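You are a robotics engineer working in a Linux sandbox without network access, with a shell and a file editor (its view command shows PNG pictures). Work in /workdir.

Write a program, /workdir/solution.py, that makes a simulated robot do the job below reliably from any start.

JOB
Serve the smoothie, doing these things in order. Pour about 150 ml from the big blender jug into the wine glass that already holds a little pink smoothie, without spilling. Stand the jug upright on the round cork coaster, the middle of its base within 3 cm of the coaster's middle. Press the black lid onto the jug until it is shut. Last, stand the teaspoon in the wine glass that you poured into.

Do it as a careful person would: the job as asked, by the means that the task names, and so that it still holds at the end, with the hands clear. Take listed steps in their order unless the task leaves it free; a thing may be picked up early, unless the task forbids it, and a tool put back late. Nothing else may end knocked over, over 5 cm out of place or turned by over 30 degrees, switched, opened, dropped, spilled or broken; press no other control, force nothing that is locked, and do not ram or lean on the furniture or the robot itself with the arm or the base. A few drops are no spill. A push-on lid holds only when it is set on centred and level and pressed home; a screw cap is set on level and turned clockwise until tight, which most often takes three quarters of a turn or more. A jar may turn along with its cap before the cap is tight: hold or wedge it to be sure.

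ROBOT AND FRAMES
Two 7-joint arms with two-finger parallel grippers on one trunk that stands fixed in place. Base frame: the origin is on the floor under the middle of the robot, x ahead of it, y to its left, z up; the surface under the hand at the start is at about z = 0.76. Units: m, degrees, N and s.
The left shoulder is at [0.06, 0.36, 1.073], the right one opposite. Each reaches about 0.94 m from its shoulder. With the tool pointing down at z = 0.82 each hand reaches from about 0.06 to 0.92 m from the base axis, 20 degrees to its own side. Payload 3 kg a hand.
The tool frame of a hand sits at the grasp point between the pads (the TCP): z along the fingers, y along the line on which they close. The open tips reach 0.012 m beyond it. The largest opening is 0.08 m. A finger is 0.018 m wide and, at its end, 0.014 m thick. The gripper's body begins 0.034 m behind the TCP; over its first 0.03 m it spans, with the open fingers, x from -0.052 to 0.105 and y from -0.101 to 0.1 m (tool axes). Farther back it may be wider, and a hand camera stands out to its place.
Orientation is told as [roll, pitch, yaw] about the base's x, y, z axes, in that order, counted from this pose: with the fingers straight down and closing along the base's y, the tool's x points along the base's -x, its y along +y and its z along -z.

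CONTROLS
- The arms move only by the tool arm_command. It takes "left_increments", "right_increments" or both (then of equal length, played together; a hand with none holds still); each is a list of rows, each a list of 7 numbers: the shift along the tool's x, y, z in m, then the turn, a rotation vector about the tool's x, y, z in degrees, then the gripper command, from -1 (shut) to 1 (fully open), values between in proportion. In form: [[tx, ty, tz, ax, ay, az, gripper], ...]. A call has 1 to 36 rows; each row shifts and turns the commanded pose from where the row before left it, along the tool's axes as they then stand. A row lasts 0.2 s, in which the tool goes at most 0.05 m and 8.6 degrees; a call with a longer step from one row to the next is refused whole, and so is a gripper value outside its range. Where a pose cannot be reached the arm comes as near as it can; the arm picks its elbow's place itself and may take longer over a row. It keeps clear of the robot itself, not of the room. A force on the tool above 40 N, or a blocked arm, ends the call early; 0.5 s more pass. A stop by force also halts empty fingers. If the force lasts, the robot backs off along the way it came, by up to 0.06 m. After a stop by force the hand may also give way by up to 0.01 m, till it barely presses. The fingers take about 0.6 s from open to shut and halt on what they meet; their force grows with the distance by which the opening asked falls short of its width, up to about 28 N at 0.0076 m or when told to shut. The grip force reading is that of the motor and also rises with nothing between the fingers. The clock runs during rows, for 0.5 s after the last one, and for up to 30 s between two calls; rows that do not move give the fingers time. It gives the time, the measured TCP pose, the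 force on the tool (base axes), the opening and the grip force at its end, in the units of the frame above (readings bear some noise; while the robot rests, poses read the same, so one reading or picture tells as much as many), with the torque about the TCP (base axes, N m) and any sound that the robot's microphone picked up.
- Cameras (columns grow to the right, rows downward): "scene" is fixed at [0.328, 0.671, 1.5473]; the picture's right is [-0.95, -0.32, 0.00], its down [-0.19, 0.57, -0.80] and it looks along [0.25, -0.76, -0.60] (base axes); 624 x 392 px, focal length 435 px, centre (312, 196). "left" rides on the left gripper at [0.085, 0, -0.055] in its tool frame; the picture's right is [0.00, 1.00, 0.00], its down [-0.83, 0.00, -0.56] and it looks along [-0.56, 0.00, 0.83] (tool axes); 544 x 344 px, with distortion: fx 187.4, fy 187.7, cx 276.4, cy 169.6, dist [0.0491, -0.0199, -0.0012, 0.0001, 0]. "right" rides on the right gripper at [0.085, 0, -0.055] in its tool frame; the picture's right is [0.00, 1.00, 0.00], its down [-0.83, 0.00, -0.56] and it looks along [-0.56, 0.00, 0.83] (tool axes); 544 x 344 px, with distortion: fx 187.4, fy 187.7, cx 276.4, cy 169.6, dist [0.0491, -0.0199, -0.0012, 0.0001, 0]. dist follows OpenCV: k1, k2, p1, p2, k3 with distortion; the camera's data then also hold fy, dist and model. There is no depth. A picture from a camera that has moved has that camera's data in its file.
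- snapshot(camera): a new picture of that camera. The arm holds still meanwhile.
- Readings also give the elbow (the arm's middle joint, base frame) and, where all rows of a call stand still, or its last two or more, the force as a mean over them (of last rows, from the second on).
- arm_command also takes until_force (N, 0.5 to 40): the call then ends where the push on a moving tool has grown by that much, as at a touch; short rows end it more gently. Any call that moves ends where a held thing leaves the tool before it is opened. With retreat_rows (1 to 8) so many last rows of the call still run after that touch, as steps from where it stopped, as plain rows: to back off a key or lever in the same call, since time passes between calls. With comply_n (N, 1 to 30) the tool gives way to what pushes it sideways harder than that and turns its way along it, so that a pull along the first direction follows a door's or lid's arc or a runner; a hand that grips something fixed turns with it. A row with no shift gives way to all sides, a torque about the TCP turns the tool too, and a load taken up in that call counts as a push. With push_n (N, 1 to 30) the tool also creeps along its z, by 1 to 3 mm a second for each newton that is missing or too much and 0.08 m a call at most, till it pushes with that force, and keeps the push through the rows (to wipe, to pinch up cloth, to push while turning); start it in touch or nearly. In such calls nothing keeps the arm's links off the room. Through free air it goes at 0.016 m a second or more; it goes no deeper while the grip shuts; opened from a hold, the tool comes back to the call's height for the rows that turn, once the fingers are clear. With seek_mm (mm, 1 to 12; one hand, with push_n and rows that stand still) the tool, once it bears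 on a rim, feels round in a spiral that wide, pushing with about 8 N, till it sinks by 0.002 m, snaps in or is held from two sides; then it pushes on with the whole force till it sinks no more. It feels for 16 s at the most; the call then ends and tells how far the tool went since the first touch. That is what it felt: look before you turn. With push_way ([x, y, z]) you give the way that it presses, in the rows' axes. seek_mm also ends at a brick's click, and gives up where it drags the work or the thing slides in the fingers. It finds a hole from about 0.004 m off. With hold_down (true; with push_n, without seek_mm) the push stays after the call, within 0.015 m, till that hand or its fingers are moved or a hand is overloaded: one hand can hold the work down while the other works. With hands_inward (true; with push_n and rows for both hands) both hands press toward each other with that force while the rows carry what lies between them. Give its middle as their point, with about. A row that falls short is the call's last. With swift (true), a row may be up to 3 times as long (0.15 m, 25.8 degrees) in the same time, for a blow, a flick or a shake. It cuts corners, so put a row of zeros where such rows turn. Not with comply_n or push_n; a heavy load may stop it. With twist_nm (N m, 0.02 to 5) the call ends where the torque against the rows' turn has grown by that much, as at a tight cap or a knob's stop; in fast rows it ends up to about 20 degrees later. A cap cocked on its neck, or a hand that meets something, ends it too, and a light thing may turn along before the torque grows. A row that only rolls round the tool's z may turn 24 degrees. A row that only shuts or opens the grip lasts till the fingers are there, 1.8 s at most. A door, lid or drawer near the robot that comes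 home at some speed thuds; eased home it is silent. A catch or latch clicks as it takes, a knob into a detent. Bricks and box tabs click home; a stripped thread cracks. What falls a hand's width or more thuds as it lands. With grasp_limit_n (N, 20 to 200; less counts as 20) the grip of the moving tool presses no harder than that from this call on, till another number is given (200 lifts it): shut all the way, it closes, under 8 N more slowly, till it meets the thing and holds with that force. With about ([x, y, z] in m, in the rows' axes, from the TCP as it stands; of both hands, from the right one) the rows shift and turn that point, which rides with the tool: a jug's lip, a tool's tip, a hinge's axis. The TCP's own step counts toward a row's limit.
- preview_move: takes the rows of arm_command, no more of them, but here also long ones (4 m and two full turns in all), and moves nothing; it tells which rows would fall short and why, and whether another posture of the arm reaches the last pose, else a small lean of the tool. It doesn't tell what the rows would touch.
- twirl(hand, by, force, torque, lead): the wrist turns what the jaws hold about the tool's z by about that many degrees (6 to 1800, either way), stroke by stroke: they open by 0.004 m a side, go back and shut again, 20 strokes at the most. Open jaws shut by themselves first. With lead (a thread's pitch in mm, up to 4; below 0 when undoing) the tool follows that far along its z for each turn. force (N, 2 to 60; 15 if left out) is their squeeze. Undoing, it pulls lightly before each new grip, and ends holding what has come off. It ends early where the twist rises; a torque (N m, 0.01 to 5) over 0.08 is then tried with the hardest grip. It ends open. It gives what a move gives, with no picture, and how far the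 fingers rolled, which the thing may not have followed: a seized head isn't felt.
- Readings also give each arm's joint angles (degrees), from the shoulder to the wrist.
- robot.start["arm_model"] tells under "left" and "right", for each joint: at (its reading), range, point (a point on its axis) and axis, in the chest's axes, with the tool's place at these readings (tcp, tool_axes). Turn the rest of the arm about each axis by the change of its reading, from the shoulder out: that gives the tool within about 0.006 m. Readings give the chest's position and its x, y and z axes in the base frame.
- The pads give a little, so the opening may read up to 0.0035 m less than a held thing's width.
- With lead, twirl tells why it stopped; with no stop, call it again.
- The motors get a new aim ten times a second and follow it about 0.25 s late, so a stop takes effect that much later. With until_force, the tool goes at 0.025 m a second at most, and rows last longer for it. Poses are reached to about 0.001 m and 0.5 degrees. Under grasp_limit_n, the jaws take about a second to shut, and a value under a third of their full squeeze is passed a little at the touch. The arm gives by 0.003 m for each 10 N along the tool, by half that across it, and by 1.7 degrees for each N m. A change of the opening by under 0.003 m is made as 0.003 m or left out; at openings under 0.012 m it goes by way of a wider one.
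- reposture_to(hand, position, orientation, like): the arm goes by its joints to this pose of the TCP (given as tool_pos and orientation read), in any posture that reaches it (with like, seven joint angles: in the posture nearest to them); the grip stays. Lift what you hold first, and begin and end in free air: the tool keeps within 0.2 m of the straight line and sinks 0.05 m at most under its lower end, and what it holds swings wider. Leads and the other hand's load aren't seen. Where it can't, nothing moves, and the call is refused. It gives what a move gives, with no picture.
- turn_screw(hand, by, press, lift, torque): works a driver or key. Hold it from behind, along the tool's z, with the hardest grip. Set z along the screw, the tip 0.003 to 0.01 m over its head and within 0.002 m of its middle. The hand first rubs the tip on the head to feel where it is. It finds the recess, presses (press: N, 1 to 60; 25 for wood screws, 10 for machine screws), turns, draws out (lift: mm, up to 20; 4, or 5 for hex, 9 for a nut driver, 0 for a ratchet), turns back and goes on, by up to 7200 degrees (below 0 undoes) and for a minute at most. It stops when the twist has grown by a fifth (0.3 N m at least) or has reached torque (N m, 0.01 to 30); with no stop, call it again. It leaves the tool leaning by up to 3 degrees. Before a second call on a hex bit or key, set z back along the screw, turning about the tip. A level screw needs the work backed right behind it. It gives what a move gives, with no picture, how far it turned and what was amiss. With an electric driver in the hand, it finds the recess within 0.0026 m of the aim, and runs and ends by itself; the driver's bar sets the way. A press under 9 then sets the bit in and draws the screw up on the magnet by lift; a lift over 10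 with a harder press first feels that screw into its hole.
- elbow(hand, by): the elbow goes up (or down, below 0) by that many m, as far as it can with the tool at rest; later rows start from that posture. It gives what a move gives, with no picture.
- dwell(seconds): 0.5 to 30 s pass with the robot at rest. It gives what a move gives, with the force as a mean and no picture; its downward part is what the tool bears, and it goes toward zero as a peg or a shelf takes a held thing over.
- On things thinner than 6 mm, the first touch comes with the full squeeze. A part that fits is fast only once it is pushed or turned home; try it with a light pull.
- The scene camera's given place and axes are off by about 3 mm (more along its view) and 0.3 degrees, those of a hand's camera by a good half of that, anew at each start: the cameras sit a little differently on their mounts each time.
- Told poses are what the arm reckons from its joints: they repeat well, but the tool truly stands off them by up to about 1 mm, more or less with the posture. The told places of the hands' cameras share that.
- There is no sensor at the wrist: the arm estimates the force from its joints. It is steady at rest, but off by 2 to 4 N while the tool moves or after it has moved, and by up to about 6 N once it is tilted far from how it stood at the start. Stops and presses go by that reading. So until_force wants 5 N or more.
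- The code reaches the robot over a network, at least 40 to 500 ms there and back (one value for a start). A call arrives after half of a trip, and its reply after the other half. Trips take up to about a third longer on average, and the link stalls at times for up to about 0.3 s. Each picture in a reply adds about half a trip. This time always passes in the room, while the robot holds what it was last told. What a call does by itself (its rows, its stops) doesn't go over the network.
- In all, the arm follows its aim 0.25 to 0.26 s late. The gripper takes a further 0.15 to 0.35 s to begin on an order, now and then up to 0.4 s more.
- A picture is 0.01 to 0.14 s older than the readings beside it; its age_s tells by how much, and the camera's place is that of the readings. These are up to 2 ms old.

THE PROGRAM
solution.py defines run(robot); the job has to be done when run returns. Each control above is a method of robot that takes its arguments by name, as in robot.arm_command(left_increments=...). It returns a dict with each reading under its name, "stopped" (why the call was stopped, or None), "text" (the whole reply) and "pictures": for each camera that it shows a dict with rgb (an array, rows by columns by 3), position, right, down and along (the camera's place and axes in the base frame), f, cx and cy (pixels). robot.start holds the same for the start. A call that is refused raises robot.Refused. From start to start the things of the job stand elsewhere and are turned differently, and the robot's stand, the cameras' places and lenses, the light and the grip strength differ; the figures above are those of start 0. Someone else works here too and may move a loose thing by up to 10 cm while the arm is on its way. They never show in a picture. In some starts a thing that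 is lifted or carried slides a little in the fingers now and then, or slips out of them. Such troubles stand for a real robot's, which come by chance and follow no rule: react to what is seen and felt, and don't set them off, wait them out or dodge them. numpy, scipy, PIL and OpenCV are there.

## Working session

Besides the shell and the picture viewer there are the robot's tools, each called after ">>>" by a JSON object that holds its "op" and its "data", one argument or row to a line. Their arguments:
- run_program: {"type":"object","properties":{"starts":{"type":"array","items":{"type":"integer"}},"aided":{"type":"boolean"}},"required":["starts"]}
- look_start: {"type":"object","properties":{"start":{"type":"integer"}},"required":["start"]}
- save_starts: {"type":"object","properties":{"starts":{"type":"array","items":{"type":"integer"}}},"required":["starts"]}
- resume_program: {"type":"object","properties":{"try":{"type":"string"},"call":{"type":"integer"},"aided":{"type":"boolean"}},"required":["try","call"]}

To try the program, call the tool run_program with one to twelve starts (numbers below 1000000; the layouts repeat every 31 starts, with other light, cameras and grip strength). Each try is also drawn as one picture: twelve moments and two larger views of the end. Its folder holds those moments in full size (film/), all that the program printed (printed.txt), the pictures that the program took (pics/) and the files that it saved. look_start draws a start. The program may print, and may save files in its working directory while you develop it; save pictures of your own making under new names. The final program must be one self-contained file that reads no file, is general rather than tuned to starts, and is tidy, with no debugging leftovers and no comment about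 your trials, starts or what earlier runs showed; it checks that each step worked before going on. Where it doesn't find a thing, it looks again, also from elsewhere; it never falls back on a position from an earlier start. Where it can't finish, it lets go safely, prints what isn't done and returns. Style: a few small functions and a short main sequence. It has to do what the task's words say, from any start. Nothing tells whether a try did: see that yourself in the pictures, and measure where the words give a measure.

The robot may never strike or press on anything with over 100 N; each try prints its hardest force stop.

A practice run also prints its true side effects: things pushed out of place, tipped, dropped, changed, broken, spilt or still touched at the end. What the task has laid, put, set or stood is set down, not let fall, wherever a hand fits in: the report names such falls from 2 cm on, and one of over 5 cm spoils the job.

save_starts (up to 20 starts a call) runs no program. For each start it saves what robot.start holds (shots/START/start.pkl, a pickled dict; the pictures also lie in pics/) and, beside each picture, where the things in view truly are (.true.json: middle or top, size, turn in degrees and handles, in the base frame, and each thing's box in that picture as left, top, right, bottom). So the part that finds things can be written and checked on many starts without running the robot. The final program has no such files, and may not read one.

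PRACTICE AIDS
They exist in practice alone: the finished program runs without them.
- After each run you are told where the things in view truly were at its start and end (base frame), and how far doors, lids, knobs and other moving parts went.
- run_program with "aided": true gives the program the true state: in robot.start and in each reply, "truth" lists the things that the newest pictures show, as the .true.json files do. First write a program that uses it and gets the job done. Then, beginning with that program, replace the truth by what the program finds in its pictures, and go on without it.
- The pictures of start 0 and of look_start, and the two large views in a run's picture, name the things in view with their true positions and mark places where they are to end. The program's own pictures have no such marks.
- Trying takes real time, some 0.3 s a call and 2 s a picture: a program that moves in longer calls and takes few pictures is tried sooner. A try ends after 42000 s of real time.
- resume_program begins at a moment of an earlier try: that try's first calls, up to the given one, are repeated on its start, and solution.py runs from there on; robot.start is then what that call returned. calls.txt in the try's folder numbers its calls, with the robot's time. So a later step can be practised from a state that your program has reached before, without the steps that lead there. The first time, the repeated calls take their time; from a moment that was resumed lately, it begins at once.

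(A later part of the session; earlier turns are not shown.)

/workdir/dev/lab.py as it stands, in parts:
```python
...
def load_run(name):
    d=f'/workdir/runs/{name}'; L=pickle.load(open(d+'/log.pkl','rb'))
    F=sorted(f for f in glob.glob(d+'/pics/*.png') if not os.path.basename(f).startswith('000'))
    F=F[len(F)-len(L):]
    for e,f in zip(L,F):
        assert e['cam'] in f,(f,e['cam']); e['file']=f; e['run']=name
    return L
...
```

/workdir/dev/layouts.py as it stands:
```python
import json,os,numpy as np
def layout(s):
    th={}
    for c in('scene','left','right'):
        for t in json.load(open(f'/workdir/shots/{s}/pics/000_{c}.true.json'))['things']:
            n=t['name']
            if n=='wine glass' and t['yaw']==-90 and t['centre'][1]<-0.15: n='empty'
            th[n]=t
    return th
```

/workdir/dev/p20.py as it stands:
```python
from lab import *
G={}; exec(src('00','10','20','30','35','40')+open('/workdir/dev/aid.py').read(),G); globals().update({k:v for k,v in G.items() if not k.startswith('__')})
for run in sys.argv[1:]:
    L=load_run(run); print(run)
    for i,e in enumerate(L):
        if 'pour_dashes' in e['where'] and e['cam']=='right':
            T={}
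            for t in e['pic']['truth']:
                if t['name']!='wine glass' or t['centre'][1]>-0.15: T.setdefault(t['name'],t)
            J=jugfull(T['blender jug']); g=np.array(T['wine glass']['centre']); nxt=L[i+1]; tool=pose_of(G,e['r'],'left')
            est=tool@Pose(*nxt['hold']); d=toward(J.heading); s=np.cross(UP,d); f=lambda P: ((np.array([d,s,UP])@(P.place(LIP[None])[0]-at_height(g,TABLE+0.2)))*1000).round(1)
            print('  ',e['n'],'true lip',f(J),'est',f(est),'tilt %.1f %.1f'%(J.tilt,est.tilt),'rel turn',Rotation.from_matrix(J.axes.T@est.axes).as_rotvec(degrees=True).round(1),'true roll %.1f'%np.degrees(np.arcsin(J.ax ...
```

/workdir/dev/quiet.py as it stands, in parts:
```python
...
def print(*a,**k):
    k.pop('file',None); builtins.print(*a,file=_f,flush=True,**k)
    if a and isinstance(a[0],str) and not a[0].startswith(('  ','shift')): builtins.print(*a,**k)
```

>>> {"op": "run_program", "data": {
  "starts": [248,230,233,241],
  "aided": true
}}

```text
start 248: the program ran to its end; ended at 531 s after 233 calls; force stops 0; side effects: none; picture: runs/058_start248/film.png
truly, at the start (base frame, m): blender jug middle [0.57, -0.131, 0.873], turned 90.0 degrees; wine glass middle [0.845, 0.037, 0.86], turned 122.0 degrees; coaster middle [0.566, 0.064, 0.763], turned -50.0 degrees; teaspoon middle [0.408, -0.171, 0.767], turned 164.0 degrees; paper straw middle [0.772, 0.336, 0.868], turned -84.0 degrees; paper straw middle [0.745, 0.385, 0.868], turned 145.0 degrees; paper straw middle [0.785, 0.34, 0.868], turned -50.0 degrees
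truly, at the end (base frame, m): blender jug middle [0.54, 0.082, 0.879], turned -35.0 degrees; wine glass middle [0.845, 0.037, 0.86], turned 122.0 degrees; coaster middle [0.566, 0.064, 0.763], turned -50.0 degrees; teaspoon middle [0.83, 0.041, 0.923], turned -25.0 degrees
GLASSWARE 0.54 0.93 [ 0.67  -0.396  0.76 ] [ 0.674 -0.296  0.76 ]
PLACE [0.46 0.   0.76] 0.25 0.021 0.032 [ 0.57 -0.1   0.76]
DOWN lean [ 1. -0.  0.] gap 0.0008
POUR tilt 60.4 missing 150 miss [ 1. -2. -0.]
POUR tilt 63.9 missing 133 miss [-0.  1. -5.]
POUR tilt 67.3 missing 75 miss [-0.  2. -6.]
POUR tilt 71.0 missing 25 miss [-1. -2. -4.]
POUR tilt 72.4 missing 8 miss [ 0.  0. -1.]
PLACE [0.44 0.   0.76] 0.0 0.039 0.025 [0.56 0.06 0.77]
DOWN lean [-2. 55.  0.] gap 0.0004
DOWN lean [-0. -0.  0.] gap 0.0007
JUG OFF COASTER [0.0013 0.0006 0.    ]
LID hold [-0.0019  0.0002  0.0354]
LID sunk 0.0102 [ 0.002  -0.0012 -0.0128] snap
SPOON skew 1 True [array([0.845, 0.036, 0.76 ]), array([ 0.67 , -0.396,  0.76 ]), array([ 0.674, -0.296,  0.76 ])]
REFUSED 216 reposture_to it found no way there; nothing moved 
REFUSED 217 reposture_to it found no way there; nothing moved 
The smoothie is served.

start 230: the program ran to its end; ended at 490 s after 252 calls; force stops 0; side effects: none; picture: runs/058_start230/film.png
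truly, at the start (base frame, m): blender jug middle [0.654, -0.075, 0.873], turned 90.0 degrees; wine glass middle [0.678, 0.196, 0.86], turned 160.0 degrees; coaster middle [0.503, 0.122, 0.763], turned 140.0 degrees; teaspoon middle [0.568, -0.317, 0.767], turned -93.0 degrees; wine glass middle [0.725, -0.245, 0.86], turned -90.0 degrees
truly, at the end (base frame, m): blender jug middle [0.476, 0.132, 0.879], turned -19.0 degrees; wine glass middle [0.678, 0.196, 0.86], turned 160.0 degrees; coaster middle [0.503, 0.121, 0.763], turned 141.0 degrees; teaspoon middle [0.663, 0.201, 0.923], turned -12.0 degrees; blender lid middle [0.505, 0.114, 1.0], turned -90.0 degrees
truly, parts that move: blender speed dial turns from 0 (shut) to 90 (open) degrees: 0 at the start, 0 to 0 on the way, 0 at the end
GLASSWARE 0.62 0.90 [ 0.718 -0.344  0.76 ] [ 0.726 -0.244  0.76 ]
PLACE [ 0.5  -0.02  0.76] 0.0 0.036 0.057 [ 0.66 -0.04  0.76]
DOWN lean [-0.  0.  0.] gap 0.0009
POUR tilt 60.6 missing 150 miss [ 2. -4.  0.]
POUR tilt 64.5 missing 87 miss [ 0.  3. -4.]
POUR tilt 67.5 missing 28 miss [ 8. 17. -6.]
POUR tilt 66.7 missing 26 miss [ 1.  2. -0.]
POUR tilt 68.7 missing 10 miss [-1. -1. -1.]
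POUR tilt 70.7 missing -9 miss [-1.  1. -3.]
PLACE [ 0.5  -0.02  0.76] 0.0 0.036 0.025 [0.5  0.12 0.77]
DOWN lean [-1. 55.  0.] gap 0.0016
DOWN lean [ 1. -1.  0.] gap 0.0000
JUG OFF COASTER [ 0.0016 -0.0032  0.    ]
LID hold [-0.0045  0.0002  0.0345]
LID sunk 0.0103 [ 0.0021  0.0001 -0.0129] snap
SPOON skew -6 True [array([0.677, 0.195, 0.76 ]), array([ 0.718, -0.344,  0.76 ]), array([ 0.726, -0.244,  0.76 ])]
The smoothie is served.

start 233: the program ran to its end; ended at 458 s after 198 calls; force stops 0; side effects: none; picture: runs/058_start233/film.png
truly, at the start (base frame, m): blender jug middle [0.54, -0.284, 0.873], turned 90.0 degrees; wine glass middle [0.685, 0.169, 0.86], turned 58.0 degrees; coaster middle [0.646, -0.01, 0.763], turned 55.0 degrees; teaspoon middle [0.427, -0.403, 0.767], turned 82.0 degrees; wine glass middle [0.725, -0.245, 0.86], turned -90.0 degrees; tall glass middle [0.72, -0.345, 0.835], turned -90.0 degrees
truly, at the end (base frame, m): blender jug middle [0.628, 0.016, 0.879], turned -52.0 degrees; wine glass middle [0.685, 0.169, 0.86], turned 58.0 degrees; coaster middle [0.646, -0.01, 0.763], turned 55.0 degrees; teaspoon middle [0.67, 0.172, 0.923], turned -19.0 degrees
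truly, parts that move: blender speed dial turns from 0 (shut) to 90 (open) degrees: 0 at the start, 0 to 0 on the way, 0 at the end; blender pulse button slides from 0 (shut) to 3 (open) mm: -0 at the start, -0 to -0 on the way, -0 at the end
GLASSWARE 0.59 0.93 [ 0.718 -0.344  0.76 ] [ 0.722 -0.248  0.76 ]
PLACE [ 0.5452 -0.2497  0.76  ] 0.0 0.042 0.043 [ 0.55 -0.25  0.76]
POUR tilt 60.0 missing 150 miss [-2. -3. -0.]
POUR tilt 64.4 missing 106 miss [ 1.  0. -4.]
POUR tilt 68.0 missing 27 miss [ 1.  2. -6.]
POUR tilt 69.5 missing 9 miss [-2. -0. -4.]
PLACE [ 0.5  -0.02  0.76] 0.0 0.036 0.025 [ 0.65 -0.01  0.77]
DOWN lean [-1. 55.  0.] gap -0.0011
DOWN lean [ 0. -1.  0.] gap 0.0012
JUG OFF COASTER [-0.0001  0.0014  0.    ]
LID hold [-0.0018 -0.0005  0.0353]
LID sunk 0.0105 [ 0.001  -0.001  -0.0131] snap
SPOON skew -1 True [array([0.685, 0.169, 0.76 ]), array([ 0.718, -0.344,  0.76 ]), array([ 0.722, -0.248,  0.76 ])]
The smoothie is served.

start 241: the program ran to its end; ended at 588 s after 236 calls; force stops 0; side effects: none; picture: runs/058_start241/film.png
truly, at the start (base frame, m): blender jug middle [0.602, -0.203, 0.873], turned 90.0 degrees; wine glass middle [0.699, 0.166, 0.86], turned -147.0 degrees; coaster middle [0.518, 0.088, 0.763], turned -61.0 degrees; teaspoon middle [0.462, -0.085, 0.767], turned -85.0 degrees; wine glass middle [0.725, -0.245, 0.86], turned -90.0 degrees; paper straw middle [0.823, 0.386, 0.868], turned -84.0 degrees; blender lid middle [0.528, 0.292, 0.782], turned -90.0 degrees; paper straw middle [0.795, 0.435, 0.868], turned 145.0 degrees; paper straw middle [0.835, 0.389, 0.868], turned -50.0 degrees; paper straw middle [0.802, 0.441, 0.868], turned 134.0 degrees; paper straw middle [0.842, 0.396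, 0.868], turned -37.0 degrees; paper straw middle [0.847, 0.403, 0.868], turned -26.0 degrees; paper straw middle [0.85, 0.412, 0.868], turned -14.0 degrees
truly, at the end (base frame, m): blender jug middle [0.491, 0.102, 0.879], turned -27.0 degrees; wine glass middle [0.699, 0.166, 0.86], turned -147.0 degrees; coaster middle [0.519, 0.087, 0.763], turned -61.0 degrees; teaspoon middle [0.686, 0.171, 0.922], turned -17.0 degrees
truly, parts that move: blender speed dial turns from 0 (shut) to 90 (open) degrees: 0 at the start, 0 to 0 on the way, 0 at the end
GLASSWARE 0.47 0.90 [ 0.722 -0.344  0.76 ] [ 0.726 -0.248  0.76 ]
PLACE [ 0.56 -0.16  0.76] -1.0 0.037 0.044 [ 0.6  -0.17  0.76]
DOWN lean [-0. -0.  0.] gap 0.0008
POUR tilt 60.5 missing 150 miss [ 1. -0.  1.]
POUR tilt 63.7 missing 129 miss [-0.  2. -6.]
POUR tilt 68.4 missing 69 miss [-1. -3. -5.]
POUR tilt 70.6 missing 25 miss [-1.  0. -3.]
POUR tilt 72.2 missing 7 miss [ 0.  1. -2.]
PLACE [ 0.56 -0.14  0.76] -1.0 0.037 0.026 [0.52 0.09 0.77]
DOWN lean [-0. 55.  0.] gap -0.0002
DOWN lean [-0. -0.  0.] gap 0.0008
JUG OFF COASTER [ 0.0014 -0.0015  0.    ]
LID hold [-0.0016  0.      0.0354]
LID sunk 0.0101 [ 0.0021 -0.0008 -0.0135] snap
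SPOON skew 1 True [array([0.7  , 0.166, 0.76 ]), array([ 0.722, -0.344,  0.76 ]), array([ 0.726, -0.248,  0.76 ])]
The smoothie is served.
```

```bash
cd /workdir/dev; export OMP_NUM_THREADS=1; python3 p20.py 058_start230 055_start221 055_start223; grep -A3 -B3 "^POUR" ../runs/058_start230/full.txt | grep -v "^--" | cut -c1-170; python3 - <<'E'
from lab import *
for run in ('058_start230','053_start191','053_start208','055_start221'):
  print(run)
  for e in load_run(run):
    if 'pour_dashes' in e['where'] and e['cam']=='right': print(e['n'],e['r']['time'],e['r']['left_tool_pos'],e['r']['left_orientation'],e['r']['left_moment'],e['r']['left_joint angles'])
E
```

```text
058_start230
   99 true lip [-15.5   5.8  30.3] est [-15.1   3.4  31. ] tilt 60.9 60.6 rel turn [ 0.4 -0.3 -1.8] true roll 1.9
   102 true lip [-11.3  -1.1  31.8] est [-11.1  -2.8  31.6] tilt 64.3 64.5 rel turn [-0.3  0.3 -1.9] true roll 1.3
   105 true lip [ -8.3 -22.3  30.8] est [ -9.1 -20.5  30.8] tilt 67.0 67.5 rel turn [-0.   0.5 -0.2] true roll -0.4
   108 true lip [-11.5  -1.7  25.7] est [-11.1  -3.1  25.4] tilt 66.3 66.7 rel turn [-0.5  0.4 -1.7] true roll 0.2
   111 true lip [-12.9   2.1  24.4] est [-11.8   0.7  24.7] tilt 68.8 68.7 rel turn [-0.2 -0.1 -1.3] true roll 0.4
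   114 true lip [-12.1   1.   24.6] est [-11.2  -1.5  24.6] tilt 70.4 70.7 rel turn [ 0.1  0.3 -1.5] true roll 0.6
055_start221
   97 true lip [-10.6   0.   36.2] est [-10.2  -1.3  34.6] tilt 58.2 59.3 rel turn [ 0.8  1.1 -0.4] true roll 0.8
   100 true lip [-10.4   1.2  35.4] est [-7.9 -0.4 35.3] tilt 62.1 62.8 rel turn [ 0.5  0.8 -0.3] true roll 0.4
   103 true lip [-11.4   3.8  31.7] est [-9.3 -5.6 32.8] tilt 65.9 65.7 rel turn [ 1.8 -0.2 -2.4] true roll 0.1
   106 true lip [-11.8   3.2  30.7] est [-10.6  -0.1  30. ] tilt 69.1 69.7 rel turn [ 1.1  0.6 -1. ] true roll 0.5
   109 true lip [-9.3 -9.1 27.1] est [ -8.9 -10.7  25. ] tilt 70.2 71.1 rel turn [ 0.8  0.9 -0.5] true roll 0.8
   112 true lip [-11.3  -2.7  25.1] est [-9.6 -5.5 24.5] tilt 72.3 72.7 rel turn [ 1.4  0.4 -0.5] true roll 1.0
055_start223
   88 true lip [-15.5   5.5  31.3] est [-14.9   3.1  30. ] tilt 60.1 61.2 rel turn [ 1.8  1.  -0.2] true roll -0.3
   91 true lip [-13.3   5.5  32.8] est [-11.9   2.5  33.6] tilt 63.8 63.7 rel turn [ 1.1 -0.1 -0.6] true roll -0.2
   94 true lip [-13.9   3.4  28.6] est [-15.   -1.6  27.6] tilt 67.9 68.7 rel turn [ 2.2  0.8 -1.7] true roll 0.1
   97 true lip [-11.2   4.9  27.7] est [-11.3   3.8  26.7] tilt 69.1 69.9 rel turn [1.2 0.8 0.2] true roll -0.1
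   100 true lip [-9.2 -2.9 27.7] est [-8.7 -4.2 26.4] tilt 69.9 70.3 rel turn [ 0.8  0.4 -0.5] true roll 0.6
      follow [0.32 0.17 0.2  0.31 0.17]
      held tilt 60.6 tcp [-121.   -8.  153.]
      measure_glass fit 0.96  [0.679 0.196 0.76 ] 0
POUR tilt 60.6 missing 150 miss [ 2. -4.  0.]
  100 196.0 attempt>pour>pour_dashes>dash>command l 19 p [0.5357, 0.2649, 1.1318] q [64, -14, -28, 141, -87, 87, -110] F [-2.9, -1.7, -14.4] w 0.0188 20.7  
      follow [0.32 0.17 0.21 0.31 0.17]
      held tilt 64.5 tcp [-121.   -8.  153.]
      measure_glass fit 0.92  [0.678 0.196 0.76 ] 0
POUR tilt 64.5 missing 87 miss [ 0.  3. -4.]
  103 201.7 attempt>pour>pour_dashes>dash>command l 17 p [0.5427, 0.263, 1.1381] q [64, -13, -28, 139, -86, 86, -115] F [-2.9, -2.2, -14.2] w 0.0188 20.8  
      follow [0.28 0.14 0.25 0.25 0.11]
      held tilt 67.5 tcp [-121.   -7.  152.]
      measure_glass fit 0.85  [0.678 0.196 0.76 ] 0
POUR tilt 67.5 missing 28 miss [ 8. 17. -6.]
  106 205.0 attempt>pour>pour_dashes>carry>go>command l 4 p [0.5411, 0.2639, 1.1312] q [64, -7, -27, 135, -80, 91, -113] F [-3.4, -1.5, -12.8] w 0.0188 20.7  
      follow [0.27 0.14 0.27 0.27 0.11]
      held tilt 66.7 tcp [-121.   -7.  153.]
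      measure_glass fit 0.81  [0.678 0.195 0.76 ] 0
POUR tilt 66.7 missing 26 miss [ 1.  2. -0.]
  109 209.6 attempt>pour>pour_dashes>dash>command l 10 p [0.5466, 0.2628, 1.1361] q [63, -7, -27, 133, -80, 91, -116] F [-2.8, -1.6, -13.8] w 0.0188 20.8  
      follow [0.27 0.1  0.25 0.25 0.09]
      held tilt 68.7 tcp [-121.   -7.  154.]
      measure_glass fit 0.79  [0.678 0.196 0.76 ] 0
POUR tilt 68.7 missing 10 miss [-1. -1. -1.]
  112 214.0 attempt>pour>pour_dashes>dash>command l 9 p [0.5503, 0.2582, 1.1401] q [62, -6, -26, 132, -79, 91, -118] F [-3.2, -1.7, -12.4] w 0.0188 20.9  
      follow [0.27 0.12 0.26 0.27 0.1 ]
      held tilt 70.7 tcp [-121.   -7.  153.]
      measure_glass fit 0.79  [0.677 0.195 0.76 ] 0
POUR tilt 70.7 missing -9 miss [-1.  1. -3.]
  115 217.3 attempt>pour>carry>go>command l 4 p [0.5218, 0.2735, 1.1366] q [66, -12, -28, 139, -82, 93, -105] F [-2.4, -1.8, -14.8] w 0.0188 21.0  
  116 218.2 attempt>pour>carry>go>command l 1 p [0.5222, 0.2728, 1.1364] q [65, -12, -28, 139, -83, 93, -103] F [-3.0, -2.0, -14.0] w 0.0188 21.2  
  117 219.0 attempt>pour>carry>go>command l 1 p [0.5205, 0.2724, 1.1368] q [65, -12, -27, 139, -82, 94, -104] F [-2.4, -0.5, -12.6] w 0.0188 21.0  
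058_start230
99 190.2 [0.5251, 0.2733, 1.1209] [-77.5, 34.8, 148.7] [-0.12, 0.61, 0.2] [65.0, -15.7, -28.9, 144.1, -88.9, 87.1, -104.6]
102 196.0 [0.5357, 0.2649, 1.1318] [-77.3, 30.7, 149.0] [-0.38, 0.27, 0.1] [64.4, -13.8, -28.2, 140.6, -87.0, 86.8, -110.5]
105 201.7 [0.5427, 0.263, 1.1381] [-77.2, 27.2, 149.0] [-0.22, 0.32, 0.23] [63.5, -12.8, -27.7, 138.7, -86.0, 86.3, -115.1]
108 205.0 [0.5411, 0.2639, 1.1312] [-77.8, 27.7, 156.1] [-0.2, 0.31, 0.07] [63.5, -7.4, -27.2, 134.6, -79.9, 90.8, -112.8]
111 209.6 [0.5466, 0.2628, 1.1361] [-78.2, 25.4, 155.7] [-0.22, 0.27, 0.02] [62.8, -6.7, -26.8, 133.4, -79.9, 90.6, -115.8]
114 214.0 [0.5503, 0.2582, 1.1401] [-78.6, 23.4, 155.9] [-0.39, 0.19, -0.09] [62.4, -5.5, -26.2, 131.7, -79.0, 91.2, -118.4]
053_start191
91 178.9 [0.6649, 0.1572, 1.1153] [-72.5, 38.2, 148.6] [0.46, 0.52, 0.47] [19.9, 13.5, 16.3, 111.8, -85.5, 79.0, -107.2]
94 185.5 [0.6712, 0.1534, 1.1253] [-73.3, 34.3, 148.1] [0.31, 0.43, 0.15] [20.2, 14.5, 16.3, 109.1, -84.7, 80.2, -112.8]
97 191.8 [0.6815, 0.1494, 1.1341] [-73.7, 30.0, 147.6] [0.5, 0.28, 0.22] [20.5, 16.0, 16.1, 105.7, -84.0, 81.1, -119.1]
100 196.6 [0.6855, 0.1478, 1.1346] [-73.7, 28.0, 147.5] [0.12, 0.2, 0.31] [20.7, 16.9, 16.0, 104.4, -83.7, 81.4, -121.6]
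103 201.1 [0.6892, 0.146, 1.1363] [-73.8, 25.9, 147.7] [0.37, 0.17, 0.49] [21.0, 17.8, 15.9, 102.8, -83.2, 82.3, -124.2]
053_start208
88 189.7 [0.6262, 0.2498, 1.1163] [-74.5, 38.7, 152.8] [-0.05, -0.09, 0.05] [24.1, 3.1, 5.2, 125.2, -85.3, 76.8, -103.4]
91 196.1 [0.6335, 0.2454, 1.1269] [-74.8, 34.9, 152.6] [0.14, -0.13, 0.01] [24.1, 3.9, 5.4, 122.6, -84.1, 77.6, -109.1]
94 203.7 [0.6413, 0.2413, 1.1351] [-74.9, 31.0, 152.5] [0.09, -0.25, 0.04] [24.0, 4.9, 5.6, 120.0, -83.0, 78.2, -114.6]
97 209.8 [0.6471, 0.2403, 1.1372] [-74.9, 28.0, 152.6] [-0.04, -0.48, 0.1] [23.9, 6.0, 5.7, 118.2, -82.2, 78.8, -118.4]
100 214.7 [0.6521, 0.2374, 1.1388] [-74.7, 26.1, 152.4] [-0.19, -0.37, -0.15] [23.8, 6.8, 5.7, 116.7, -81.7, 78.8, -121.0]
103 219.2 [0.6567, 0.2348, 1.1424] [-74.9, 24.1, 152.3] [-0.07, -0.42, 0.09] [23.9, 7.7, 5.8, 115.2, -81.3, 79.5, -123.6]
055_start221
97 187.2 [0.5034, 0.3194, 1.1144] [-73.4, 40.2, 158.1] [-0.27, 0.56, 0.32] [60.1, -20.5, -27.5, 148.1, -86.7, 88.9, -98.7]
100 193.9 [0.5116, 0.3159, 1.1244] [-73.3, 36.4, 158.2] [-0.4, 0.39, 0.44] [59.3, -19.4, -26.9, 145.5, -85.1, 88.6, -104.0]
103 200.4 [0.5176, 0.3115, 1.1312] [-73.9, 32.1, 158.1] [-0.32, 0.29, 0.44] [58.8, -17.8, -26.1, 143.2, -83.5, 88.9, -109.2]
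106 206.9 [0.5269, 0.3121, 1.1378] [-73.9, 28.0, 157.8] [-0.46, 0.18, 0.31] [60.5, -17.0, -28.4, 140.9, -83.2, 88.9, -114.5]
109 211.2 [0.5317, 0.3097, 1.137] [-73.9, 26.1, 158.0] [-0.35, 0.07, 0.37] [59.9, -15.4, -28.1, 139.6, -82.1, 88.5, -116.4]
112 215.8 [0.5371, 0.313, 1.1398] [-74.3, 24.5, 157.6] [-0.42, 0.13, 0.26] [59.0, -14.9, -28.0, 138.9, -82.5, 87.9, -118.5]
```

```bash
cd /workdir; ls; wc -l src/*.py; grep -n "DEBUG" src/*.py; cat mk.sh
```

```text
__pycache__
dev
mk.sh
pics
runs
shots
solution.py
src
start0
v
  106 src/00_head.py
  103 src/10_view.py
  182 src/20_arm.py
  115 src/30_round.py
  124 src/35_jug.py
  637 src/40_steps.py
 1267 total
src/30_round.py:93:    print("GLASSWARE %.2f %.2f" % (tumbler.max(), bowl.max()), places[tumbler.argmax()], places[bowl.argmax()])  # DEBUG
src/35_jug.py:90:    print("      follow", np.round(fits, 2))  # DEBUG
src/40_steps.py:34:        print("      held tilt %.1f tcp" % self.held.tilt, (self.left.hold.inverse().at * 1000).round())  # DEBUG
src/40_steps.py:189:    print("PLACE", places[best], shares[best], sweep[best].round(3), way[best].round(3), link.round(2))  # DEBUG
src/40_steps.py:269:        print("DOWN lean", lean.round(), "gap %.4f" % gap)  # DEBUG
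src/40_steps.py:360:            print("JUG OFF COASTER", job.jug.at - job.coaster.at)  # DEBUG
src/40_steps.py:402:        print("POUR tilt %.1f missing %.0f miss" % (job.held.tilt, missing), (miss * 1000).round())  # DEBUG
src/40_steps.py:469:    print("LID sunk %.4f" % sunk, ((left.pose @ left.hold).at - seat.at).round(4), left.heard)  # DEBUG
src/40_steps.py:496:    print("LID hold", left.hold.at.round(4))  # DEBUG
src/40_steps.py:531:        print("SPOON skew", round(wrapped(grip.heading - spoon.heading)), proper, [p[0].round(3) for p in posts[2:]])  # DEBUG
#!/bin/bash
cd /workdir; cat src/*.py "$@" > solution.py; python3 -m py_compile solution.py
```

```bash
cd /workdir; cat src/00_head.py src/10_view.py src/20_arm.py
```

```text
"""Serve the smoothie: pour 150 ml, stand the jug on the coaster, shut it, put the spoon in the glass.

The right hand turns the jug on the table, and then lends its camera while the left hand
pours. Things are found by laying outlines of their known shapes over the pictures.
"""
from contextlib import suppress

import cv2
import numpy as np
from scipy.interpolate import CubicSpline
from scipy.ndimage import binary_opening, distance_transform_edt, map_coordinates
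from scipy.spatial.transform import Rotation

TABLE = 0.76
X, Y, UP = np.eye(3)
SHOULDER = {"left": np.array([0.06, 0.36, 1.073]), "right": np.array([0.06, -0.36, 1.073])}


class Failed(Exception):
    """A step that could not be done."""


# ---------------------------------------------------------------- geometry

class Pose:
    """A place and three axes (as columns), or a stack of such."""

    def __init__(self, at, axes):
        self.at, self.axes = np.asarray(at, float), np.asarray(axes, float)

    @property
    def heading(self):
        return heading_of(self.axes[:, 1]) - 90

    @property
    def tilt(self):
        return np.degrees(np.arccos(min(1.0, self.axes[2, 2])))

    @property
    def lean(self):
        """The turn, about its own axes, by which it is off the upright."""
        return np.degrees(np.cross(self.axes[2], UP) / np.sinc(self.tilt / 180))

    def place(self, points):
        return self.at[..., None, :] + points @ self.axes.swapaxes(-1, -2)

    def __matmul__(self, other):
        return Pose(self.at + (self.axes @ other.at[..., None])[..., 0], self.axes @ other.axes)

    def __add__(self, shift):
        return Pose(self.at + shift, self.axes)

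    def inverse(self):
        return Pose(-self.at @ self.axes, self.axes.T)

    def backed(self, distance):
        return self + -distance * self.axes[:, 2]

    def gap(self, other):
        """Distance and angle to another pose."""
        turning = Rotation.from_matrix(self.axes.T @ other.axes)
        return np.linalg.norm(other.at - self.at), np.degrees(turning.magnitude())


def unit(v):
    return v / np.linalg.norm(v, axis=-1, keepdims=True)


def turn(degrees):
    """The rotation for a rotation vector."""
    return Rotation.from_rotvec(degrees, degrees=True).as_matrix()


def toward(degrees):
    """Level unit vectors with these headings."""
    a = np.radians(degrees)
    return np.stack([np.cos(a), np.sin(a), np.zeros_like(a)], -1)


def heading_of(v):
    return np.degrees(np.arctan2(v[..., 1], v[..., 0]))


def wrapped(degrees, around=0.0):
    return around + (degrees - around + 180) % 360 - 180


def at_height(point, z):
    return np.array([point[0], point[1], z])


def apart(a, b):
    """Distance between two places, seen from above."""
    return np.linalg.norm((a - b)[..., :2], axis=-1)


def standing(at, heading, tilt=0.0):
    """The pose of a thing that points along `heading` and leans that way by `tilt`."""
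    return Pose(at, turn(heading * UP) @ turn(tilt * Y))


def down(at, heading=0.0, tip=0.0):
    """The tool's pose with the fingers down, tipped by `tip` toward `heading`, where its camera looks."""
    return Pose(at, turn(heading * UP) @ turn((180 - tip) * Y))


# ---------------------------------------------------------------- pictures

PINK, BLUE, DARK, PALE = range(4)
ROUND = toward(np.arange(0.0, 360.0, 10.0))
COMPASS = ROUND[:, :2].astype(np.float32)
TABLE_GRID = np.mgrid[0.3:1.05:0.01, -0.55:0.5:0.01, TABLE:TABLE:1j].reshape(3, -1).T


class View:
    """A picture whose pinkness, blueness, darkness and paleness can be read at points of the room."""

    def __init__(self, picture, shift=0.0):
        self.picture = picture
        self.eye = np.array(picture["position"]) + shift
        self.axes = np.array([picture[k] for k in ("right", "down", "along")]).T
        r, g, b = cv2.split(cv2.GaussianBlur(picture["rgb"].astype(np.float32), (0, 0), 0.7))
        total = r + g + b + 30
        self.colours = cv2.merge([(r + b - 2 * g) / total, (b - (r + g) / 2) / total, -np.log(total) / 5, np.log(b + 20)])

    def pixels(self, points):
        c = self.picture
        x, y, z = np.moveaxis(((points - self.eye) @ self.axes).astype(np.float32), -1, 0)
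        z = np.maximum(z, np.hypot(x, y) / 2)
        x, y = x / z, y / z
        k1, k2, p1, p2, k3 = (float(k) for k in c.get("dist", [0] * 5))
        r2 = x * x + y * y
        radial = 1 + r2 * (k1 + r2 * (k2 + r2 * k3))
        u = x * radial + 2 * p1 * x * y + p2 * (r2 + 2 * x * x)
        v = y * radial + 2 * p2 * x * y + p1 * (r2 + 2 * y * y)
        return np.stack([c["f"] * u + c["cx"], c.get("fy", c["f"]) * v + c["cy"]], -1).astype(np.float32) - 0.5

    def sample(self, pixels):
        """The colours at these pixels; NaN where nothing can be seen."""
        grid = pixels.reshape(len(pixels), -1, 2)
        seen = cv2.remap(self.colours, grid, None, cv2.INTER_LINEAR, borderValue=(np.nan,) * 4)
        return seen.reshape(*pixels.shape[:-1], 4)

    def read(self, points):
        return self.sample(self.pixels(points))

    def across_outline(self, body, share):
        """The colours inside and outside the outline of a convex body, by this share of its size."""
        pixels = self.pixels(body)
        corners = np.take_along_axis(pixels, (COMPASS @ pixels.swapaxes(1, 2)).argmax(-1)[..., None], 1)
        middle = corners.mean(1, keepdims=True)
        spokes = (corners + np.roll(corners, 1, 1)) / 2 - middle
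        return self.sample(middle + spokes * (1 - share)), self.sample(middle + spokes * (1 + share))

    def bare(self, points):
        """Whether there is nothing but the table's wood behind each of these points."""
        table = self.read(TABLE_GRID[None])[0]
        wood = np.median(table[table[:, BLUE] <= np.nanpercentile(table[:, BLUE], 25)], 0)
        bare = (likeness(self.colours, wood[PINK], wood[BLUE], 0.05) > 0.37).astype(np.uint8)
        bare = cv2.erode(cv2.dilate(bare, np.ones((3, 3))), np.ones((5, 5)))
        return cv2.remap(bare, self.pixels(points).reshape(len(points), -1, 2), None, cv2.INTER_NEAREST).reshape(points.shape[:-1]) > 0

    def hide(self, corners):
        outline = cv2.convexHull(self.pixels(corners).round().astype(np.int32))
        cv2.fillConvexPoly(self.colours, outline, (np.nan,) * 4)

    def hide_gripper(self, tool, width):
        for side in (-1, 1):
            finger = [[x, side * (width / 2 + y), z] for x in (-0.012, 0.012)
                      for y, z in ((-0.002, 0.014), (0.016, 0.014), (-0.002, -0.012), (0.012, -0.036), (0.03, -0.03))]
            self.hide(tool.place(np.array(finger)))
        self.colours[-32:] = np.nan


def likeness(colours, pink, blue, slack):
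    return np.exp(-((colours[..., PINK] - pink) ** 2 + (colours[..., BLUE] - blue) ** 2) / slack ** 2)


def vote(values, scale):
    """Mean of soft votes from -1 to 1 along the last axis; unseen points abstain."""
    return np.nan_to_num(np.tanh(values / scale)).mean(-1)


def search(score, start, spread, rounds=8, count=250):
    """The best parameters near `start` and their score: each round of draws is shaped like the best of the last."""
    draws = np.random.default_rng(0)
    best = np.array(start, float)
    steps = spread * draws.uniform(-1, 1, (count, len(best)))
    for _ in range(rounds):
        top = steps[np.argsort(score(best + steps))[-count // 8:]]
        best += top.mean(0)
        steps = draws.normal(size=(count, len(top))) @ (top - top.mean(0) / 2) / np.sqrt(len(top))
    return best, score(best[None])[0]


def camera_shift(picture, tool, width):
    """How far a hand's camera sits off its told place (tool axes), from the edges of the pads."""
    view = View(picture)
    steps = np.linspace(-0.007, 0.007, 8)
    edge = np.array([[0.0083, 0.0095, s + 0.0027] for s in steps] + [[s - 0.0007, 0.008, -0.0063] for s in steps])

    def score(shifts):
        def dark(outward):
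            one = edge + (width / 2 + outward) * Y
            return view.read(tool.place(np.r_[one, one * [1, -1, 1]] - shifts[:, None]))[..., DARK]
        return vote(dark(-0.0008) - dark(0.0008), 0.2)
    return search(score, np.zeros(3), [0.006] * 3, count=800)[0]


# ---------------------------------------------------------------- arms

CLEAR = 1.18  # a height of the tool from which all on the table is out of its way
# The outline of a hand with its camera, seen along the fingers.
HAND = np.array([[x, y, 0] for x, half in ((-0.052, 0.03), (-0.035, 0.101), (0.035, 0.101), (0.07, 0.025), (0.105, 0.025))
                 for y in np.linspace(-half, half, 9)])


class Arm:
    def __init__(self, robot, side):
        self.robot, self.side = robot, side
        self.sign = 1 if side == "right" else -1  # the arms are mirror images
        self.opening = 0.08
        self.hold = self.put_back = None
        self.heard, self.overviews = "", []
        self.note(robot.start)
        self.shift = camera_shift(robot.start["pictures"][side], self.pose, self.width)

    def note(self, reply):
        turned = Rotation.from_euler("xyz", reply[self.side + "_orientation"], degrees=True)
        self.pose = Pose(reply[self.side + "_tool_pos"], turned.as_matrix() @ turn(180 * Y))
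        self.width = reply[self.side + "_gripper_width"]
        self.heard += reply.get("heard") or ""
        return reply

    @property
    def holding(self):
        return self.hold is not None and self.width > 0.001

    def command(self, rows, **options):
        grip = self.opening / 0.04 - 1
        rows = [[float(v) for v in (*row, grip)] for row in rows]
        for first in range(0, len(rows), 36):
            reply = self.note(self.robot.arm_command(**{self.side + "_increments": rows[first:first + 36]}, **options))
            if reply["stopped"]:
                break
        return reply

    def rows(self, way, pace):
        """Rows through these poses; at pace 1 a row covers up to 0.04 m and 8 degrees."""
        rows = []
        for here, there in zip([self.pose] + way, way):
            distance, angle = here.gap(there)
            count = int(max(distance / 0.04, angle / 8) / pace) + 1
            turning = Rotation.from_matrix(here.axes.T @ there.axes).as_rotvec(degrees=True) / count
            rows += [[*(there.at - here.at) @ here.axes @ turn(k * turning) / count, *turning] for k in range(count)]
        return rows

    def go(self, *way, pace=1.0):
        """Move through these poses, and make sure that the last one is reached."""
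        for leg in (way, way[-1:], way[-1:]):
            distance, angle = self.pose.gap(way[-1])
            if len(leg) == 1 and distance < 0.002 and angle < 0.8:
                return
            if stopped := self.command(self.rows(list(leg), pace))["stopped"]:
                raise Failed(f"the {self.side} hand was {stopped}")
        distance, angle = self.pose.gap(way[-1])
        if distance > 0.015 or angle > 5:
            raise Failed(f"the {self.side} hand can't reach where it should")

    def feel(self, goal, force):
        """Move gently toward a pose; tells whether a touch ended the move."""
        return bool(self.command(self.rows([goal], 0.125), until_force=force)["stopped"])

    def ease(self, goal):
        """Move gently to a pose that should be free, and go back if it isn't."""
        start = self.pose
        if self.feel(goal, 11):
            self.go(start, pace=0.5)
            raise Failed(f"the {self.side} hand met something on its way")

    def aloft(self, pose, z):
        """A pose raised to at least this height, and drawn in to where the arm gets up there."""
        if pose.at[2] >= z:
            return pose
        beyond = max(0.0, self.reach(pose.at) - 0.7 + 0.55 * (z - CLEAR))
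        return Pose(at_height(pose.at, z) - beyond * toward(self.bearing(pose.at)), pose.axes)

    def rise(self, z=CLEAR):
        if self.pose.at[2] < z - 0.01:
            self.go(self.aloft(self.pose, z))

    def come(self, goal, z=CLEAR, splay=0):
        """Go to a pose: straight if it is near, else up, over by the joints, and down."""
        distance, angle = self.pose.gap(goal)
        if distance > 0.11 or angle > 45:
            self.rise(z)
            over = self.aloft(goal, z)
            if not self.swing(over, splay):
                middle = self.aloft(down(at_height(over.at, TABLE), self.mid_heading(over.at)), over.at[2])
                for pose in (middle, over):
                    self.swing(pose) or self.go(pose)
        if goal.at[2] < CLEAR - 0.1:
            self.ease(goal)
        self.go(goal, pace=0.7)

    def swing(self, goal, splay=0):
        """Go to a pose by the joints; tells whether a way was found."""
        angles = Rotation.from_matrix(goal.axes @ turn(180 * Y)).as_euler("xyz", degrees=True)
        with suppress(self.robot.Refused):
            return self.note(self.robot.reposture_to(hand=self.side, position=goal.at.tolist(),
                                                     orientation=angles.tolist(), like=self.posture(goal, splay)))

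    def posture(self, goal, splay):
        """Rough joint angles for a pose, with the wrist not flipped and the elbow up, or out by `splay`."""
        if goal.axes[2, 2] > -0.05 and goal.axes[2, 0] > 0:
            return [43 + self.sign * self.bearing(goal.at), 20, -17, 120, -90, 76, 10]
        roll = self.sign * (self.bearing(goal.at) - goal.heading)
        return [self.sign * self.bearing(goal.at) - splay, 0, splay, 100, 0, 90, wrapped(roll, -45)]

    def mid_heading(self, place):
        """The hand's heading over a place with the wrist in the middle of its range."""
        return self.bearing(place) + 45 * self.sign

    def can_head(self, heading, place):
        """The heading nearest to this one that the wrist can take over a place."""
        middle = self.mid_heading(place)
        return np.clip(wrapped(heading, middle), middle - 155, middle + 155)

    def park(self, watch=None):
        """Get out of the other arm's way, with the camera turned to a place if one is given."""
        spot = np.array([0.4, -0.48 * self.sign, 1.22])
        self.come(down(spot, 20 * self.sign) if watch is None else down(spot, heading_of(watch - spot), 12))

    def jaws(self, opening):
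        self.opening = opening
        self.command([np.zeros(6)])

    def take(self, thing, widths, put_back):
        """Shut the fingers on a thing; note how it sits in them, and how to get rid of it safely."""
        self.jaws(0)
        if not widths[0] < self.width < widths[1]:
            raise Failed(f"the {self.side} hand's fingers did not shut on what they should")
        self.hold, self.put_back = self.pose.inverse() @ thing, put_back

    def carry(self, *way, pace=1.0):
        """Move the held thing through these poses."""
        self.go(*[thing @ self.hold.inverse() for thing in way], pace=pace)

    def let_go(self, opening=0.06):
        """Open the fingers and draw them back."""
        self.jaws(opening)
        self.hold = None
        self.go(self.pose.backed(0.07), pace=0.5)

    def lay_down(self, pose):
        """Bring what is held down from above, till it touches or the tool is at this pose, and let go."""
        self.come(Pose(at_height(pose.at, CLEAR), pose.axes), CLEAR + 0.05)
        self.feel(pose, 6)
        self.let_go()

    def look(self):
        picture = self.robot.snapshot(camera=self.side)["pictures"][self.side]
        view = View(picture, self.pose.axes @ self.shift)
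        view.hide_gripper(self.pose, self.width)
        if self.pose.at[2] > 1.04 and self.hold is None:
            self.overviews.append(view)
        return view

    def bearing(self, place):
        return heading_of(place - SHOULDER[self.side])

    def reach(self, place):
        return apart(place, SHOULDER[self.side])

    def watching(self, place, bearing, distance, z, tip):
        """A pose for looking at a place from this bearing, drawn in to where the arm gets."""
        spot = place + distance * toward(bearing)
        spot -= max(0.0, self.reach(spot) - 0.76 - tip / 800) * toward(self.bearing(spot))
        return down(at_height(spot, z), heading_of(place - spot), tip)

    def roomiest(self, place, heading, slack, posts):
        """The pose over a place, within `slack` of a heading, that best clears posts (place, radius), and its room."""
        headings = self.can_head(np.arange(0.0, 360.0, 3.0), place)
        skews = abs(wrapped(headings - heading))
        hands = down(place, headings[:, None]).place(HAND)
        room = np.min([apart(hands, at).min(1) - radius for at, radius in posts], 0)
        room = np.minimum(room, 0.02) - (skews > slack)
        best = np.argmax(room - skews / 5000)
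        return down(place, headings[best]), room[best]
```

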